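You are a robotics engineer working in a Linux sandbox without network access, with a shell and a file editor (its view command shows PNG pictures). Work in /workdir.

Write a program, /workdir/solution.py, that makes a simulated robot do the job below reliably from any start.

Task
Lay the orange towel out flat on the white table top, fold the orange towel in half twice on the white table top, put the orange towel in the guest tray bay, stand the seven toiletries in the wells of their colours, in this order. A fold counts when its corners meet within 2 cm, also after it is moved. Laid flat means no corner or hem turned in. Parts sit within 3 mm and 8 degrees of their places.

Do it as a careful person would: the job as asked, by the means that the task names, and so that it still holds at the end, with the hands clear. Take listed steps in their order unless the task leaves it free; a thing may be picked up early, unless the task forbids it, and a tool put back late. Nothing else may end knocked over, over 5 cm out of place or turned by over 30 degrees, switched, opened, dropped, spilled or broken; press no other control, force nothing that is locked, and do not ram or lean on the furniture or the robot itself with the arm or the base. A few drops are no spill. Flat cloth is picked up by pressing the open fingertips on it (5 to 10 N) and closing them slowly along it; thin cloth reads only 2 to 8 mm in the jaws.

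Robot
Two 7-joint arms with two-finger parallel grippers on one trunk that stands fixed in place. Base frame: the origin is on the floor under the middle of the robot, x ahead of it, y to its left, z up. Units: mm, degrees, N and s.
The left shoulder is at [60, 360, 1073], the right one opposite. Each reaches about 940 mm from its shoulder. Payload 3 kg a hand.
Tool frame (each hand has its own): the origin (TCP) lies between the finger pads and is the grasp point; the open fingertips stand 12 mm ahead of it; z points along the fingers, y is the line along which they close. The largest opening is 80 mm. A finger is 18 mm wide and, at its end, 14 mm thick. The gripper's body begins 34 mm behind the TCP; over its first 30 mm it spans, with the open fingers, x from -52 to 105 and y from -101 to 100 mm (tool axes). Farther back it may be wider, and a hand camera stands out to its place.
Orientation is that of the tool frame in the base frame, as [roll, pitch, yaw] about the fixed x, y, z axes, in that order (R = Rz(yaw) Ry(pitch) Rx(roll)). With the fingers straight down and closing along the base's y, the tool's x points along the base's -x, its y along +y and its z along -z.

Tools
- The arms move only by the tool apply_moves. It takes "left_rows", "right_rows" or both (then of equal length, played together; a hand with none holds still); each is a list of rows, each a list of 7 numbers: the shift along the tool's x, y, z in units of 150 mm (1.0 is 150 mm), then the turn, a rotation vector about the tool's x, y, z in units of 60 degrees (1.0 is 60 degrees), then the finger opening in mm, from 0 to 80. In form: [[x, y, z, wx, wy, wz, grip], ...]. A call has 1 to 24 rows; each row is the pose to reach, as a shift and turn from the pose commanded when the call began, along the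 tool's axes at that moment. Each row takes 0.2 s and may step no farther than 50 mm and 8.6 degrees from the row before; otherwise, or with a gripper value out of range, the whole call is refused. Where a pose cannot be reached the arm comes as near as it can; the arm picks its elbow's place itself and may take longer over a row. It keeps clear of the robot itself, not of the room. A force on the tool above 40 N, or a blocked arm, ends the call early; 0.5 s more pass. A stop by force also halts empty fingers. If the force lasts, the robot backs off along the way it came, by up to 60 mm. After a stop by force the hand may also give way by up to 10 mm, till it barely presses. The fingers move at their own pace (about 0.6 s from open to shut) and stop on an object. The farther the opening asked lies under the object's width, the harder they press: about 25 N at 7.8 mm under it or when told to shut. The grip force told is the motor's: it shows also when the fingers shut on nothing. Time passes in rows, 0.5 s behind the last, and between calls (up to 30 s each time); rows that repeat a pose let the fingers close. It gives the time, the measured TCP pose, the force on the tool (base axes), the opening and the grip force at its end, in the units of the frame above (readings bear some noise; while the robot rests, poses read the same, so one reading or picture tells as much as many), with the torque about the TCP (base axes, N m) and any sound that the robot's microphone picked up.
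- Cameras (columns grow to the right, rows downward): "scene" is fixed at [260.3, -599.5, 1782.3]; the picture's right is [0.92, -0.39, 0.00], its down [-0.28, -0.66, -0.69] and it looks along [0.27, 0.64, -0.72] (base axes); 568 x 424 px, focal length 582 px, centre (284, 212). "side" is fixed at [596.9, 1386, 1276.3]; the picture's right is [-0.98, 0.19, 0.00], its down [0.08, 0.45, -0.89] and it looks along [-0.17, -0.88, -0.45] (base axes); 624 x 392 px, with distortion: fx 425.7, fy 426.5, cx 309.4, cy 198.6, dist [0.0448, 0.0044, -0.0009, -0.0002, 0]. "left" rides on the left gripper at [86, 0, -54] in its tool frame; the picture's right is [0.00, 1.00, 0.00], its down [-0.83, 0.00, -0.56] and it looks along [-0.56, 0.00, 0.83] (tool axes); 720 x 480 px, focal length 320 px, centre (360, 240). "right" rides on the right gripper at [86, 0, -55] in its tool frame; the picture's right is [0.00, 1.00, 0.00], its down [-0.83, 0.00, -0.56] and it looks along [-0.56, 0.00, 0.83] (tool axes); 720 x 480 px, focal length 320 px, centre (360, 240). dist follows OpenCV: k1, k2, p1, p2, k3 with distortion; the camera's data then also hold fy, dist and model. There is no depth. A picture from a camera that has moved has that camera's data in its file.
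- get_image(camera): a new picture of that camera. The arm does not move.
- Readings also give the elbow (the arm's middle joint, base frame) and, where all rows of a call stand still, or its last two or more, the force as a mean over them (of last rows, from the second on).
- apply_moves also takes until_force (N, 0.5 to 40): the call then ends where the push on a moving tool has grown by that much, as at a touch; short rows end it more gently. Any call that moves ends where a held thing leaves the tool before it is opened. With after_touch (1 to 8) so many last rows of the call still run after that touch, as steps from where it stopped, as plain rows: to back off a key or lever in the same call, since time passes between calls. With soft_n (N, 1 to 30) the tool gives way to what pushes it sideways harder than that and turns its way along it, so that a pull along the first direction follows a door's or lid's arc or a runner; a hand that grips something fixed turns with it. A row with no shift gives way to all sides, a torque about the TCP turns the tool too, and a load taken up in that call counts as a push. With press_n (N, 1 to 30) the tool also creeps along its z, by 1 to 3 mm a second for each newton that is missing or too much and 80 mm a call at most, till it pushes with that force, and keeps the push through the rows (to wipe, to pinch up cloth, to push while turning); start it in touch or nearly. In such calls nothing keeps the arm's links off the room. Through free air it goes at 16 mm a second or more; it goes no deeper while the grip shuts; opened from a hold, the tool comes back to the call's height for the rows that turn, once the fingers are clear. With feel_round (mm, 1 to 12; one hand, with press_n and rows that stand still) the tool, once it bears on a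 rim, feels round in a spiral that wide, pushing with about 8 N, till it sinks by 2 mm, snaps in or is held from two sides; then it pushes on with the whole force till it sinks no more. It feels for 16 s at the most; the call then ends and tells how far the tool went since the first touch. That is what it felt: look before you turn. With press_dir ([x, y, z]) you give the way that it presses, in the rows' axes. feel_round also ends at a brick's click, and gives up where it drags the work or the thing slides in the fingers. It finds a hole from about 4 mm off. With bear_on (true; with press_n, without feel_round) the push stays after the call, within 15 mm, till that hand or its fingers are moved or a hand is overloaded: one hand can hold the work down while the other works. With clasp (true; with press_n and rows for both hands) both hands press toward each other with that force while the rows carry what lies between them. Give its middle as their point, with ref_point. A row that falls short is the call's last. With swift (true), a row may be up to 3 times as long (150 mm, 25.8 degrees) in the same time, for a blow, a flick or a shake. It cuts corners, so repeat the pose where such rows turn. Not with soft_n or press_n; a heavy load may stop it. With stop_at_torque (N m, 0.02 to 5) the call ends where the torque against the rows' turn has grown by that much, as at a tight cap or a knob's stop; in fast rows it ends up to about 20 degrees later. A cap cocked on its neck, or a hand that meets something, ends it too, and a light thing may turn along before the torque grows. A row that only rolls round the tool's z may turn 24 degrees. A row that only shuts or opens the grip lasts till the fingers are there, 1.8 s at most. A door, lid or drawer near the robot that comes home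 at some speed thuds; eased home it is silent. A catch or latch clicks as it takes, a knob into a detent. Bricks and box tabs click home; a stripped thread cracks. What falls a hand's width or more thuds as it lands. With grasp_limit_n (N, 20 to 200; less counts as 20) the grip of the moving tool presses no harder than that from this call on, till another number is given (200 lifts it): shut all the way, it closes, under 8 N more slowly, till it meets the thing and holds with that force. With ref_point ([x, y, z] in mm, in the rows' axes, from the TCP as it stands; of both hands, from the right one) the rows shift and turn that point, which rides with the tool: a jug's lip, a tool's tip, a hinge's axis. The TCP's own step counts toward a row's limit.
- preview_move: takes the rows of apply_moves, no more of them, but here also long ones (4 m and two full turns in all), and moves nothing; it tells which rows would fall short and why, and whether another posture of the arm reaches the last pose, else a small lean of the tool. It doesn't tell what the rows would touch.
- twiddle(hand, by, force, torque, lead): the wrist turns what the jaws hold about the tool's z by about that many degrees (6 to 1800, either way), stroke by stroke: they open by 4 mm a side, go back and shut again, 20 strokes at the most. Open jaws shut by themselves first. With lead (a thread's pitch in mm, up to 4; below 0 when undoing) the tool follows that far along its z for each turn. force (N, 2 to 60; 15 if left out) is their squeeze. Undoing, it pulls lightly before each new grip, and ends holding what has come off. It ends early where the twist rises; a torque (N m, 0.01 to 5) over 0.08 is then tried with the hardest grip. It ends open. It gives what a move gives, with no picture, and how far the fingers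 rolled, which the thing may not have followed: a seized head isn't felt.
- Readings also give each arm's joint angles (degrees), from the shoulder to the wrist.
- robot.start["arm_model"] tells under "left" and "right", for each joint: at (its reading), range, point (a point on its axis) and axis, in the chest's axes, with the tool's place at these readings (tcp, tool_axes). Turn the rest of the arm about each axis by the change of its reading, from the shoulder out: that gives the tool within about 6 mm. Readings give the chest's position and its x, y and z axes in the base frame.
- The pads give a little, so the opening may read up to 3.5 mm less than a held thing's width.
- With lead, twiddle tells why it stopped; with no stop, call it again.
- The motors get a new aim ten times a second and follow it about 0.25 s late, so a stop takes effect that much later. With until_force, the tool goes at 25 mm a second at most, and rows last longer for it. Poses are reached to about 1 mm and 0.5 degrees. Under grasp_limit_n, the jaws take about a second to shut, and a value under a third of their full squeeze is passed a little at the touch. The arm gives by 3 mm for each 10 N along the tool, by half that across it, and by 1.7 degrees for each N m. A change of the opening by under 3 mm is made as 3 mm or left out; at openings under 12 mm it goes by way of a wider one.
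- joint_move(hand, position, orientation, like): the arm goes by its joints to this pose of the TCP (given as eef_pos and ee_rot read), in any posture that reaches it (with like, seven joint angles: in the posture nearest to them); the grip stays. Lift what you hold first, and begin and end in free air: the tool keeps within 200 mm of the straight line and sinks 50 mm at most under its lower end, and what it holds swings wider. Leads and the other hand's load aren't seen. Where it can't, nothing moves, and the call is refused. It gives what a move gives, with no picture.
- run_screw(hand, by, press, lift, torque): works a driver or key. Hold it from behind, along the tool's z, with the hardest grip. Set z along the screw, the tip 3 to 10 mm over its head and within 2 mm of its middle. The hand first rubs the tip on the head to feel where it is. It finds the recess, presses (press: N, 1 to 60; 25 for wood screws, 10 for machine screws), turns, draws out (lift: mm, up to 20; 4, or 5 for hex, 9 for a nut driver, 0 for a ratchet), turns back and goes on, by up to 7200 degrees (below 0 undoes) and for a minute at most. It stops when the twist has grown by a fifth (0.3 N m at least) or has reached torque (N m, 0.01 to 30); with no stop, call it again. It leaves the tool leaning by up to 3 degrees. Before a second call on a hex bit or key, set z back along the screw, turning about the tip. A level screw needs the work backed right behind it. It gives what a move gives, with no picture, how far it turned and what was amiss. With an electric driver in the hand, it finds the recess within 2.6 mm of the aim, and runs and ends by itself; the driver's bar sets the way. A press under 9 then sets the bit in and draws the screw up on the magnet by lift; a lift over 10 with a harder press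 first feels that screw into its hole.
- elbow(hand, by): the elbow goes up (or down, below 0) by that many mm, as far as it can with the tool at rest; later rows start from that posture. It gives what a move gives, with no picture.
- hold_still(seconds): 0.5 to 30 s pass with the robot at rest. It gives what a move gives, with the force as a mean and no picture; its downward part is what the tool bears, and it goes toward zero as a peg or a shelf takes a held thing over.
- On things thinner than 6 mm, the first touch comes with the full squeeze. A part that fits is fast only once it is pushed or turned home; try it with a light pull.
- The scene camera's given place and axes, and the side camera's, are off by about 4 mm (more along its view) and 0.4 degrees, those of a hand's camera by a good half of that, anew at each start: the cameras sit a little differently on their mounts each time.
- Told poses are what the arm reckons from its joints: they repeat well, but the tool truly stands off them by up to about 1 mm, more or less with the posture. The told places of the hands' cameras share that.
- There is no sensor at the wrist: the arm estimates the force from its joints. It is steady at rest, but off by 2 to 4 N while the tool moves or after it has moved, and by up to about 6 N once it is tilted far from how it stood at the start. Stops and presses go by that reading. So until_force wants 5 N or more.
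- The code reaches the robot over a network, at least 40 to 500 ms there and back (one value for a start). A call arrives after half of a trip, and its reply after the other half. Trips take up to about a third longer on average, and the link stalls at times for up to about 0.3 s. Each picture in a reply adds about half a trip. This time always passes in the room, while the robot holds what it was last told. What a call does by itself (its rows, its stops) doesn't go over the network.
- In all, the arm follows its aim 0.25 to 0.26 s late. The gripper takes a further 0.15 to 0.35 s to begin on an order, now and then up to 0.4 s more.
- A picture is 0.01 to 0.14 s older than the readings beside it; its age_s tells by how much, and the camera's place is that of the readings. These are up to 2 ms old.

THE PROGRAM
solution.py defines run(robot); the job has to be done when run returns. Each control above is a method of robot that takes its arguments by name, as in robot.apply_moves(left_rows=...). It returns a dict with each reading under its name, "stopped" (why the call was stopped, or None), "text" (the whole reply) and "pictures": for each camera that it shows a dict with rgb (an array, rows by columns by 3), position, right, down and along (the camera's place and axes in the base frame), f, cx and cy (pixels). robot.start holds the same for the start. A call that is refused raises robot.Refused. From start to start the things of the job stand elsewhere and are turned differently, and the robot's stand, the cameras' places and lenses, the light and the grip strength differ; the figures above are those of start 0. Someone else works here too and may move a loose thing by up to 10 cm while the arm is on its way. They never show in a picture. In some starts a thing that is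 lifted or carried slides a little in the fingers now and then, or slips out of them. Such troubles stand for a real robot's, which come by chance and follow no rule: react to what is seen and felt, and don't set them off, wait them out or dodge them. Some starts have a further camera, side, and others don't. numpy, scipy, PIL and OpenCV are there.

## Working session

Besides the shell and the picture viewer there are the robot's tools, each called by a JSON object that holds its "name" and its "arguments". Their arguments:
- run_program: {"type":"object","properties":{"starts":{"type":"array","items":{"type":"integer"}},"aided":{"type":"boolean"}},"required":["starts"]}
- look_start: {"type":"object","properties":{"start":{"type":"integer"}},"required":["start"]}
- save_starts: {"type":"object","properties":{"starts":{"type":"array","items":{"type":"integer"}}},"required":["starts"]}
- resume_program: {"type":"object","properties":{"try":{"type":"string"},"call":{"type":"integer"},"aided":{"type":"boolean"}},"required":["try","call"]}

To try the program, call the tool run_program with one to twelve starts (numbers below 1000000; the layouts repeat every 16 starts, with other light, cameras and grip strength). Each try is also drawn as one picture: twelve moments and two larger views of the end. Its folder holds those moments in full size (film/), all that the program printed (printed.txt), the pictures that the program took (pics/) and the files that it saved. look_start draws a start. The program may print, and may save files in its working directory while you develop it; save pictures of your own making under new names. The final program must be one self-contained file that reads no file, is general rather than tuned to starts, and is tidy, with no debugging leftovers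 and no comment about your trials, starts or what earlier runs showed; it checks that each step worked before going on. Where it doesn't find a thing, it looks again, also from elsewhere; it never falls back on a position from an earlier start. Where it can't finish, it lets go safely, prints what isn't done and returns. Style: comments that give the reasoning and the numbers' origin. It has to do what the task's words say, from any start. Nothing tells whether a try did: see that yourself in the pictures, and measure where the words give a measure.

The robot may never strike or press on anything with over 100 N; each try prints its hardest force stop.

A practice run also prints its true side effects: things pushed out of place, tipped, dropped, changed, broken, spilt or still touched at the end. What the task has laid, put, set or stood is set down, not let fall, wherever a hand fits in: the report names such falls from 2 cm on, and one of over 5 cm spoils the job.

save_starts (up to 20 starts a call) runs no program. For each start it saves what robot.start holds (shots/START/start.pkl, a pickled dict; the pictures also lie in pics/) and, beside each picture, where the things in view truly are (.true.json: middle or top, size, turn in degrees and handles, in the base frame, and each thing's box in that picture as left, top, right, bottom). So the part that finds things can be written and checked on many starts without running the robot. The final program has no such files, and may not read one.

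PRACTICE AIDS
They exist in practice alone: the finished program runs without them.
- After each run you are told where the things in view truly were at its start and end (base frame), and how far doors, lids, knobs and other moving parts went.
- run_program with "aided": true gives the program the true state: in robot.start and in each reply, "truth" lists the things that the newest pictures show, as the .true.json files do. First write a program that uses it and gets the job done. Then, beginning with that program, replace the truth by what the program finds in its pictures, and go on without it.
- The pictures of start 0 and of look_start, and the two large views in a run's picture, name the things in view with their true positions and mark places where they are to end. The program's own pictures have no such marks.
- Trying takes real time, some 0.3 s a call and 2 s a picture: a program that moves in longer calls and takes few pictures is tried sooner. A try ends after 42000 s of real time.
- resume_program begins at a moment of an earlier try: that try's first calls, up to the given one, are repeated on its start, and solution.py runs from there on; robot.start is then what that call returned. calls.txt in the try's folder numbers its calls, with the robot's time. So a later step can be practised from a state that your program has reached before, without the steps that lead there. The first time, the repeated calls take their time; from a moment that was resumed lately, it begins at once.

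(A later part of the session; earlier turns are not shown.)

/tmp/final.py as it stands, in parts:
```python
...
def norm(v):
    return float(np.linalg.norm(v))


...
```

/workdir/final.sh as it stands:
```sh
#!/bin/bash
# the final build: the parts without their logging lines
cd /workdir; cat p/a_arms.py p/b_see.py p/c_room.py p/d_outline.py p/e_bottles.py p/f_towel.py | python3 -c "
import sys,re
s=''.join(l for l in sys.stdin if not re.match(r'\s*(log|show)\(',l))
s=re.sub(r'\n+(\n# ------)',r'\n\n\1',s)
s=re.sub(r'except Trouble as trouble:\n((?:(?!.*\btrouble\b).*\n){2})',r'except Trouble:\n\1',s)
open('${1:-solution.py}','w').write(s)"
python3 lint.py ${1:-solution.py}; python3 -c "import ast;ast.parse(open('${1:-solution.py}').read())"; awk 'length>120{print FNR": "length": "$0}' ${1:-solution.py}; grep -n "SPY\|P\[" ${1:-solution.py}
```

```bash
cd /workdir && grep -h "^RESULT \(fold2\|bay\)" runs/087_start*/log.txt | python3 -c "
import sys,re,json,numpy as np
for l in sys.stdin:
    K=np.array(json.loads(re.search(r'\[\[.*\]\]',l)[0])); print(l.split()[1], np.sort(K[:,2]), 'd3 %.0f'%np.linalg.norm(K[:,None]-K[None],axis=-1).max())
"; ls runs/087_start196/film | head -20; grep -n "over rim" runs/087_start*/log.txt
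```

```text
fold2 [743 747 756 767] d3 27
bay [749 754 760 773] d3 25
fold2 [743 749 755 764] d3 23
bay [749 755 761 768] d3 22
fold2 [743 751 755 764] d3 24
bay [749 754 758 775] d3 27
fold2 [743 749 755 764] d3 22
bay [749 753 759 769] d3 27
fold2 [743 751 756 764] d3 24
bay [749 755 760 767] d3 20
fold2 [745 752 758 768] d3 26
bay [749 755 761 773] d3 26
fold2 [743 748 753 764] d3 23
bay [749 754 759 769] d3 20
fold2 [744 749 755 769] d3 27
bay [749 755 762 774] d3 28
fold2 [743 749 754 767] d3 25
bay [750 756 761 770] d3 21
fold2 [743 749 755 763] d3 21
bay [749 755 760 770] d3 22
fold2 [747 754 761 766] d3 22
bay [751 756 762 771] d3 23
fold2 [743 750 755 770] d3 28
bay [749 755 761 774] d3 27
fold2 [743 749 755 767] d3 25
bay [749 755 759 772] d3 24
00_0s.png
01_31s.png
02_69s.png
03_95s.png
04_127s.png
05_184s.png
06_233s.png
07_333s.png
08_420s.png
09_524s.png
10_725s.png
11_765s.png
runs/087_start194/log.txt:369:   over rim [-33.6 -17.6] width 154.2 apart 8.2 notch 0
runs/087_start195/log.txt:249:   over rim [-35.1 -20.3] width 149.02 apart 7.45 notch 0
runs/087_start196/log.txt:276:   over rim [-29.5 -18.1] width 155.32 apart 11.12 notch 0
runs/087_start197/log.txt:225:   over rim [-33.7 -18.9] width 151.73 apart 15.38 notch 0
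runs/087_start197/log.txt:546:   over rim [-29.9 -21.9] width 155.09 apart 7.61 notch 0
runs/087_start198/log.txt:193:   over rim [-35.1 -17. ] width 155.57 apart 5.42 notch 0
runs/087_start199/log.txt:223:   over rim [-35.1 -21.4] width 148.58 apart 8.07 notch 0
runs/087_start200/log.txt:335:   over rim [-28.7 -21. ] width 151.85 apart 7.44 notch 0
runs/087_start201/log.txt:229:   over rim [-35.3 -17. ] width 150.71 apart 6.81 notch 0
runs/087_start202/log.txt:216:   over rim [-26.4 -22. ] width 149.96 apart 8.79 notch 0
runs/087_start203/log.txt:257:   over rim [-29.7 -19.6] width 152.18 apart 7.82 notch 0
runs/087_start204/log.txt:257:   over rim [-36.6 -22.2] width 152.02 apart 6.99 notch 0
runs/087_start205/log.txt:230:   over rim [-33.8 -13.8] width 149.39 apart 10.74 notch 0
```

View /workdir/runs/087_start196/film.png

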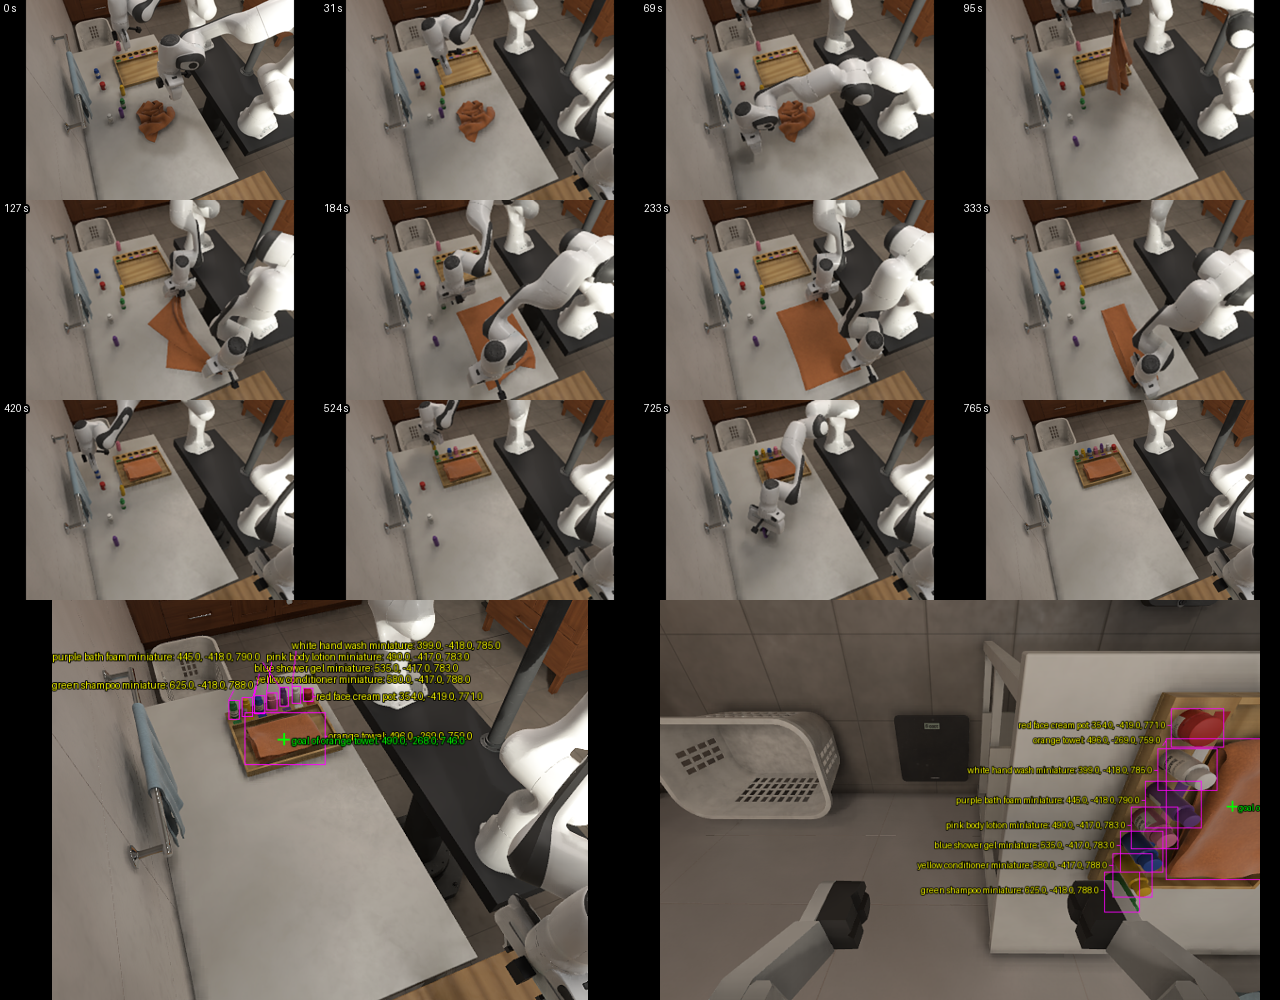

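```bash
cd /workdir && ./final.sh | grep -v unused; sed -n 58,352p solution.py; grep -n "log(\|show(\|SPY\|truth\|open(" solution.py
```

```text
once Exception
739:        score = self.match(picture, feet, UP[None], .7, (0, 2)) * (1 - wooden)


def wrap(angle, middle=0.):
    return (angle - middle + 180) % 360 - 180 + middle


# A pose is [x, y, z, yaw, lean_x, lean_y, grip]. At yaw 0 the fingers close along the base's y and the
# camera is on the robot's side. The lean tells where the fingers point, in degrees from straight down.
# Yaw is kept unwrapped, so that interpolating it never winds the wrist through its end stop.

def axes(pose):
    lean = Rotation.from_rotvec([pose[5], -pose[4], 0], degrees=True)
    return (lean * Rotation.from_euler('z', pose[3], degrees=True)).as_matrix() @ np.diag([-1., 1, -1])


def lifted(pose, by, grip=None):
    pose = pose + by * np.eye(7)[2]
    pose[6] = pose[6] if grip is None else grip
    return pose


def pitched(point, yaw, pitch, grip):
    """A pose that leans about the jaws' closing line; the camera sinks with a pitch above 0."""
    return np.array([*point, yaw, *(pitch * heading(yaw)), grip])


def middle_yaw(hand, xy):
    """The yaw at which the last joint (range -209 to 119) is in the middle of its travel."""
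    return bearing(np.asarray(xy[:2]) - SHOULDER[hand][:2]) - 45 * SIDE[hand]


def easy_yaw(hand, xy, yaw, limit=140):
    """This yaw, or the one opposite (the jaws are symmetric) if the wrist would be near its stop."""
    middle = middle_yaw(hand, xy)
    return wrap(yaw if abs(wrap(yaw - middle)) < limit else yaw + 180, middle)


def stretch(hand, pose):
    """Distance from shoulder to wrist, which lies 207 behind the TCP and 88 off the tool's axis."""
    z = axes(pose)[:, 2]
    w = pose[:3] - SHOULDER[hand] - 207 * z
    return norm(w - 88 * unit(w - (w @ z) * z))


def in_reach(hand, pose):
    """Upper arm and forearm span 719 when straight and 241 when the elbow is as shut as the robot lets it go.

    The robot also keeps the wrist some 220 away from the other shoulder.
    """
    return 243 < stretch(hand, pose) < 708 and norm(pose[:3] - 207 * axes(pose)[:, 2] - SHOULDER[OTHER[hand]]) > 240


def least_lean(hand, point):
    """The smallest lean toward or away from the shoulder with which the hand reaches a point."""
    out = unit(point[:2] - SHOULDER[hand][:2])
    for angle in sorted(range(-40, 61, 2), key=abs):
        if 246 < stretch(hand, np.array([*point[:3], 0, *(angle * out), 0])) < 705:     # 3 inside the reach
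            break
    return angle * out


# The hand behind its fingers as (x, y, z) ranges in the tool frame: body, the box on its back, camera, wrist.
# They fill the span that the robot's description gives for the gripper.
HAND_BOXES = [((-32, 32), (-102, 102), (-105, -34)), ((-53, -30), (-40, 40), (-100, -34)),
              ((30, 120), (-24, 24), (-100, -40)), ((-55, 55), (-55, 55), (-270, -100))]
WALL_FITTINGS = 75.     # how far the rail and the hand towel on it stand out from the wall behind the table


def box_corners(box):
    return np.array(list(itertools.product(*box)), float)


def finger_boxes(opening):
    """Tip and shank of both fingers, given like HAND_BOXES."""
    half = opening / 2
    return [((-width, width), sorted((side * (half + inner), side * (half + outer))), along)
            for side in (-1, 1) for width, inner, outer, along in ((10, 0, 15, (-10, 12)), (12, 4, 27, (-34, -6)))]


def hand_corners(pose):
    """The corners of each of the hand's boxes, fingers last."""
    return np.array([box_corners(box) for box in HAND_BOXES + finger_boxes(pose[6])]) @ axes(pose).T + pose[:3]


# ---------------------------------------------------------------- arms

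class Arms:
    """Moves the hands through absolute poses and keeps track of what was commanded."""

    def __init__(self, robot):
        self.robot = robot
        self.reply = robot.hold_still(seconds=.5)
        self.pose = {hand: self.measured(hand) for hand in HANDS}
        for hand in HANDS:
            self.pose[hand][6] = 0 if self.reply[hand + '_gripper_force'] > 10 else min(80, round(self.gap(hand)))
        self.wall = 880.        # its x; till it has been seen, the hands stay well inside their reach
        self.mount = {}         # each hand camera's mounting error, found in its first picture

    @property
    def free_x(self):
        """Up to here an upright hand can turn freely: the camera swings 120 wide, and 35 is left to spare."""
        return self.wall - WALL_FITTINGS - 155

    def wall_room(self, corners):
        """How far the hand's corners are from the wall and from its rail, which is higher than 280."""
        return np.min(self.wall - corners[..., 0] - np.where(corners[..., 2] > TABLE + 280, WALL_FITTINGS, 8))

    def guarded(self, hand, pose):
        """The pose, moved off the wall, and outward if the elbow would have to shut too far for it."""
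        pose = pose.copy()
        pose[0] += min(self.wall_room(hand_corners(pose)), 0)
        while stretch(hand, pose) < 243:
            pose[:2] += 2 * unit(pose[:2] - SHOULDER[hand][:2])
        return pose

    def gap(self, hand):
        return self.reply[hand + '_finger_gap']

    def measured(self, hand):
        """The hand's pose as last read, without the grip."""
        turn = Rotation.from_euler('xyz', self.reply[hand + '_ee_rot'], degrees=True).as_matrix()
        point, z = np.array(self.reply[hand + '_eef_pos']), turn[:, 2]
        lean = unit(z[:2]) * np.degrees(np.arctan2(norm(z[:2]), -z[2]))
        x = Rotation.from_rotvec([-lean[1], lean[0], 0], degrees=True).apply(turn[:, 0])
        return np.array([*point, wrap(bearing(-x), middle_yaw(hand, point)), *lean, 0.])

    def sync(self, hand):
        """Rows are relative, so half a degree of error adds up to millimetres over a long way; this ends that."""
        self.pose[hand][:6] = self.measured(hand)[:6]

    @staticmethod
    def changed(hand, pose, xy=None, z=None, yaw=None, lean=None, grip=None):
        """A copy of the pose with some parts replaced; a moved hand leans as little as it can."""
        pose = pose.copy()
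        for where, value in ((slice(0, 2), xy), (2, z), (3, yaw), (slice(4, 6), lean), (6, grip)):
            if value is not None:
                pose[where] = value
        if lean is None and (xy is not None or z is not None):
            pose[4:6] = least_lean(hand, pose)
        return pose

    def plan(self, ways, step):
        """Cuts the hands' ways into rows of at most `step` mm and 7.8 degrees (the limit is 8.6)."""
        rows, last = [], {hand: self.pose[hand] for hand in ways}
        for marks in zip(*ways.values()):
            goal = {hand: self.changed(hand, last[hand], **mark) if isinstance(mark, dict) else np.array(mark, float)
                    for hand, mark in zip(ways, marks)}
            moves = [goal[hand] - last[hand] for hand in ways]
            count = int(np.ceil(max(max(1, norm(d[:3]) / step, norm(d[3:6]) / 7.8) for d in moves) - 1e-6))
            rows += [{hand: last[hand] + d * (i + 1) / count for hand, d in zip(ways, moves)} for i in range(count)]
            last = goal
        return rows

    def relative(self, hand, pose):
        """A pose as a row of apply_moves: in the tool's axes, and in units of 150 mm and 60 degrees."""
        back = axes(self.pose[hand]).T
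        turn = Rotation.from_matrix(back @ axes(pose)).as_rotvec(degrees=True)
        shift = back @ (pose - self.pose[hand])[:3]
        return [float(v) for v in (*(shift / 150), *(turn / 60), np.clip(pose[6], 0, 80))]

    def move(self, ways, step=45., least_gap=None, **options):
        """Takes each hand along its way, a list of poses or of changes to the pose before.

        Returns why the robot stopped early, or None. A stop that was not asked for raises Trouble.
        With least_gap, the way ends as soon as the fingers are found to have closed past that.
        """
        rows = self.plan(ways, step)
        rows = self.plan({hand: [self.guarded(hand, row[hand]) for row in rows] for hand in ways}, step + 2)
        while rows:
            batch, rows = rows[:MOST_ROWS], rows[MOST_ROWS:]
            try:
                self.reply = self.robot.apply_moves(
                    **{hand + '_rows': [self.relative(hand, row[hand]) for row in batch] for hand in ways}, **options)
            except self.robot.Refused as refusal:
                raise Trouble(f'a move was refused: {refusal}') from refusal
            stopped = self.reply['stopped']
            for hand in ways:
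                self.pose[hand] = batch[-1][hand].copy()
                if stopped or 'press_n' in options:
                    self.sync(hand)
            if least_gap and any(self.gap(hand) < least_gap for hand in ways):
                return 'slipped'
            if not stopped:
                if any(norm((self.measured(hand) - self.pose[hand])[:3]) > 20 for hand in ways):
                    for hand in ways:
                        if norm(self.reply[hand + '_ft_force']) < 15:   # else it is held up, and keeps its aim
                            self.raise_elbow(hand)
                    raise Trouble('the arm fell short of its aim')
                continue
            if 'left the' not in stopped:
                if options.keys() & {'until_force', 'feel_round'}:
                    return stopped
                raise Trouble(f'the arm was stopped: {stopped}')
            # Cloth settling in the jaws is also told as a loss, so finish the way and judge afterwards.
            done = np.argmin([sum(norm((row[h] - self.pose[h])[:6]) + .1 * abs(row[h][6] - self.gap(h)) for h in ways)
                              for row in batch])
            rest = batch[min(done + 1, len(batch) - 1):] + rows
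            for hand in ways:
                self.pose[hand][6] = batch[done][hand][6]
            rows = self.plan({hand: [row[hand] for row in rest] for hand in ways}, step)
        return None

    def can_follow(self, hand, *way):
        """Asks the robot whether the arm gets along this way from its present posture."""
        rows = self.plan({hand: list(way)}, 150)
        some = np.unique(np.linspace(0, len(rows) - 1, MOST_ROWS).round().astype(int))
        try:
            reply = self.robot.preview_move(**{hand + '_rows': [self.relative(hand, rows[i][hand]) for i in some]})
        except self.robot.Refused:
            return False
        return 'short by' not in reply['text']

    def go(self, hand, *way, **options):
        return self.move({hand: list(way)}, **options)

    def withdrawn(self, hand):
        """The way up to travel height and back from the wall, without turning."""
        up = self.pose[hand].copy()
        up[2] = max(up[2], TRAVEL)
        back = up.copy()
        back[0] = min(back[0], self.free_x)
        if not in_reach(hand, back):
            back[4:6] = least_lean(hand, back)
        return [up, back]

    def park(self, *hands):
        """Out to the hand's own side, where it hinders neither the other arm nor its view."""
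        spots = {hand: np.array([340., 680 * SIDE[hand]]) for hand in hands}
        ways = {hand: self.withdrawn(hand) + [dict(xy=spot, z=TABLE + 280, yaw=0, grip=80)]
                for hand, spot in spots.items() if norm(self.pose[hand][:2] - spot) > 10}
        for hand in ways:
            self.unwind(hand)
            ways[hand][:2] = self.withdrawn(hand)
        if ways:
            self.move(ways)

    def raise_elbow(self, hand):
        with contextlib.suppress(self.robot.Refused):
            self.reply = self.robot.elbow(hand=hand, by=200)
        self.sync(hand)

    def unwind(self, hand, always=False):
        """Elbow and forearm drift sideways over many moves, toward their stops; this sets them upright again."""
        joints = self.reply[hand + '_joint angles']
        if abs(joints[2]) < 55 and abs(joints[4]) < 85 and not always:
            return
        with contextlib.suppress(Trouble):
            self.go(hand, *self.withdrawn(hand))
            self.go(hand, lifted(self.pose[hand], max(TABLE + 230 - self.pose[hand][2], 0)))
        out = np.clip(bearing(self.pose[hand][:2] - SHOULDER[hand][:2]), -45, 45)
        spot = SHOULDER[hand][:2] + 430 * heading(out)      # mid reach; the joint angles are those of a raised elbow
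        try:
            self.reply = self.robot.joint_move(
                hand=hand, position=[*spot.tolist(), TABLE + 260], orientation=[180, 0, 180],
                like=[float(out), -10, 0, 140, 0, 50, float(out)])
        except self.robot.Refused:
            self.raise_elbow(hand)
        self.sync(hand)

    def make_room(self, hand, xy):
        """Parks the other hand if it is empty and near the place where this one is going."""
        other = OTHER[hand]
        if self.pose[other][6] > 10 and SIDE[other] * (self.pose[other][1] - xy[1]) < 450:
            self.park(other)

    @staticmethod
    def viewpoint(xy, height, pitch=0., yaw=0.):
        """The pose that puts the camera over xy, looking `pitch` away from straight down toward `yaw`."""
        pose = pitched(np.zeros(3), yaw, pitch - CAMERA_TILT, 80)
        pose[:3] = np.array([*xy, TABLE + height]) - axes(pose) @ CAMERA
        return pose

    def picture(self, hand):
        """A new picture; the first one with wide open fingers also tells how the camera is mounted."""
        shot = self.robot.get_image(camera=hand)['pictures'][hand]
        if hand not in self.mount and self.gap(hand) > 79:
            self.mount[hand] = Picture(shot).mount()
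        return Picture(shot, self.gap(hand), self.mount.get(hand, np.zeros(4)))

    def look(self, hand, xy, height, pitch=0., yaw=0.):
        """A picture from over xy, or from as near to that as the arm gets, aimed at the same spot."""
        aim = xy + height * np.tan(np.radians(pitch)) * heading(yaw)
        for back in range(0, 400, 15):
            eye = xy + back * unit(SHOULDER[hand][:2] - xy)
            pose = self.viewpoint(eye, height, np.degrees(np.arctan((aim - eye) @ heading(yaw) / height)), yaw)
            if stretch(hand, pose) < 690 and pose[0] < self.free_x + 30 and self.wall_room(hand_corners(pose)) > 5:
                break
        self.unwind(hand)
        self.make_room(hand, xy)
        self.go(hand, *self.withdrawn(hand), pose, pose)    # the repeated row lets the arm settle
        self.sync(hand)
        return self.picture(hand)


# ---------------------------------------------------------------- pictures
399:        light = np.log(self.rgb.mean(2) + .03)
579:        image, clear = np.log(picture.rgb + .05), picture.clear * ignore
1008:        steps = np.abs(ndimage.gaussian_filter(np.log(light + .02), (5, 1.2), order=(0, 1)))[::4]
1589:                light = np.log(outline.at(outline.rgb[..., 0], band) + .02).mean(0)
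```

```bash
cd /workdir && sed -n '/    def drag_out/,/    def open_kite/p;/    def find_end/,/    def rectangle/p;/    def clear_site/,/# ---- pinching/p' solution.py; grep -n "except Trouble" -A3 solution.py | head -90
```

```text
    def find_end(self, picture, end, inward, how):
        """The two corners of an end of the folded towel, from a close picture.

        The layers seldom end exactly together, so a line is fitted to the outermost of them. On the side with
        the towel's own corners, an upper one may stick out; the bottom layer's hem shows just behind it.
        """
        outline = Outline(picture, self.room, TABLE + LAYER * (how.layers + 1))
        frame = np.array([unit(end[1] - end[0]), inward])
        u, v = np.linalg.solve(frame.T, (outline.contour - end.mean(0)).T)
        hem = (np.abs(u) < 50) & (np.abs(v) < 35)
        if hem.sum() > 90:
            line = np.polyfit(u[hem], v[hem], 1)
            flanks = np.abs(v - line[1] - 42) < 20
            far = u[flanks & (u > u[flanks].max(initial=0) - 20) & ~outline.at(outline.unseen, outline.contour)]
            if len(far) > 5 and abs(np.ptp(u[flanks]) - WIDTH / 2) < 25:
                sides = u[flanks].min(), np.percentile(far, 20)
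                found = end.mean(0) + [[u, np.polyval(line, u)] for u in sides] @ frame
                # Beyond its shadow, a hem brightens the picture by 7 % a millimetre or more; plain cloth by 2.
                band = found[1] + grid(np.arange(-40, -17.), np.arange(45.), 0)[..., :2] @ frame
                light = np.log(outline.at(outline.rgb[..., 0], band) + .02).mean(0)
                if ndimage.gaussian_filter1d(light, 1, order=1)[how.slack:37].max() > .045:
                    raise Trouble('a fold has left its corners apart')
                return found
        raise Trouble('the towel is not where it was')

    @staticmethod
    def rectangle(outline, width, length, slack, skew):
    def clear_site(self):
        """Chooses where to lay the towel out: within both arms' reach, and with the fewest bottles to move aside."""
        room = self.room

        def in_the_way(site):
            return [name for name, (foot, _) in room.loose.items() if room.crowds(foot[:2], site)]

        def cost(site):
            far_right = stretch('right', pitched([*site + [WIDTH - 12, INSET], TABLE + 15], 90, 0, 0))
            near_left = stretch('left', pitched([*site + [12, LENGTH - INSET], TABLE + 15], -90, 0, 0))
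            return (max(far_right - 695, 0) + 8 * max(262 - near_left, 0) + 30 * len(in_the_way(site))
                    + norm(site - [room.near + 65, room.left - 85 - LENGTH]) / 20)

        ys = np.arange(room.tray.outline()[:, 1].max() + TRAY_ROOM + 12, room.left - 35 - LENGTH, 10)
        room.site = min(grid(room.near + np.arange(35, 200, 10), ys, 0)[..., :2].reshape(-1, 2), key=cost)
        for _ in range(6):
            if not in_the_way(room.site):
                return
            try:
                if self.stocker.shift(in_the_way(room.site)):
                    continue
            except Trouble:
                self.stocker.recover()
            room.scan()

    # ---- pinching
    def drag_out(self, outline):
        """Lifts the towel by the corner that stands out most, and drags it along the table into a kite."""
        arms, room = self.arms, self.room
        options = [(np.inf, None)]
        for corner in outline.corners:
            effort, pose = self.corner_pinch('left', corner, (0, 20, 45, 180))
            cost = 4 * effort + 2 * corner.bend + 40 * self.worn(corner.point) - norm(corner.point - outline.centre)
            options.append((cost, pose))
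        pose = min(options, key=CHEAPEST)[1]
        if pose is None:
            raise Trouble('no corner of the towel can be taken')
        self.hover({'left': pose})
        self.pinch({'left': pose})
        # The diagonal is 560 long, so at 560 over the table the tip just hangs clear.
        foot = np.array([room.site[0] + 130, max(room.site[1] - 70, room.tray.outline()[:, 1].max() + 75)])
        head = np.array([room.site[0] + 190, min(foot[1] + 560, room.left - 15)])
        along = unit(head - foot)
        arms.go('left', dict(z=TABLE + 150), dict(xy=foot + 170 * along, z=TABLE + 560, yaw=-90), *[dict(xy=foot)] * 5)
        arms.go('left', dict(xy=foot + 90 * along, z=TABLE + 500), dict(xy=head - 30 * along, z=TABLE + 50),
                dict(xy=head, z=TABLE + 38))
        self.check_hold('left')
        self.centre = (foot + head) / 2
        return Outline(arms.look('right', foot + 190 * along, 420, 8), room)

    def open_kite(self, kite):
1448:        except Trouble:
1449-            self.arms.unwind(self.hand, always=True)
1450-            raise
1451-        try:
--
1453:        except Trouble:
1454-            self.room.find_tray()
1455-            self.room.check_wells()
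1456-
--
1496:            except Trouble:
1497-                failed = True
1498-                setbacks[choice] += 1
1499-        raise Trouble('these toiletries are not in their wells: ' + ', '.join(sorted(BOTTLES.keys() - room.seated)))
--
1633:            except Trouble:
1634-                self.stocker.recover()
1635-            room.scan()
1636-
--
1849:            except Trouble:
1850-                self.recover()
1851-        raise Trouble('the towel could not be laid flat')
1852-
--
2034:            except Trouble as trouble:
2035-                print(f'Starting the towel over, since {trouble}.')
2036-                self.recover()
2037-        raise Trouble('the towel is not lying folded in the bay')
--
2051:            except Trouble as trouble:
2052-                print(f'Not done: {trouble}.')
2053-                with contextlib.suppress(Trouble):
2054-                    worker.recover()
2055:    except Trouble as trouble:
2056-        print(f'Nothing is done: {trouble}.')
2057-    if stocker.bottle:      # parking opens the hand, high over the table
2058-        with contextlib.suppress(Trouble):
```

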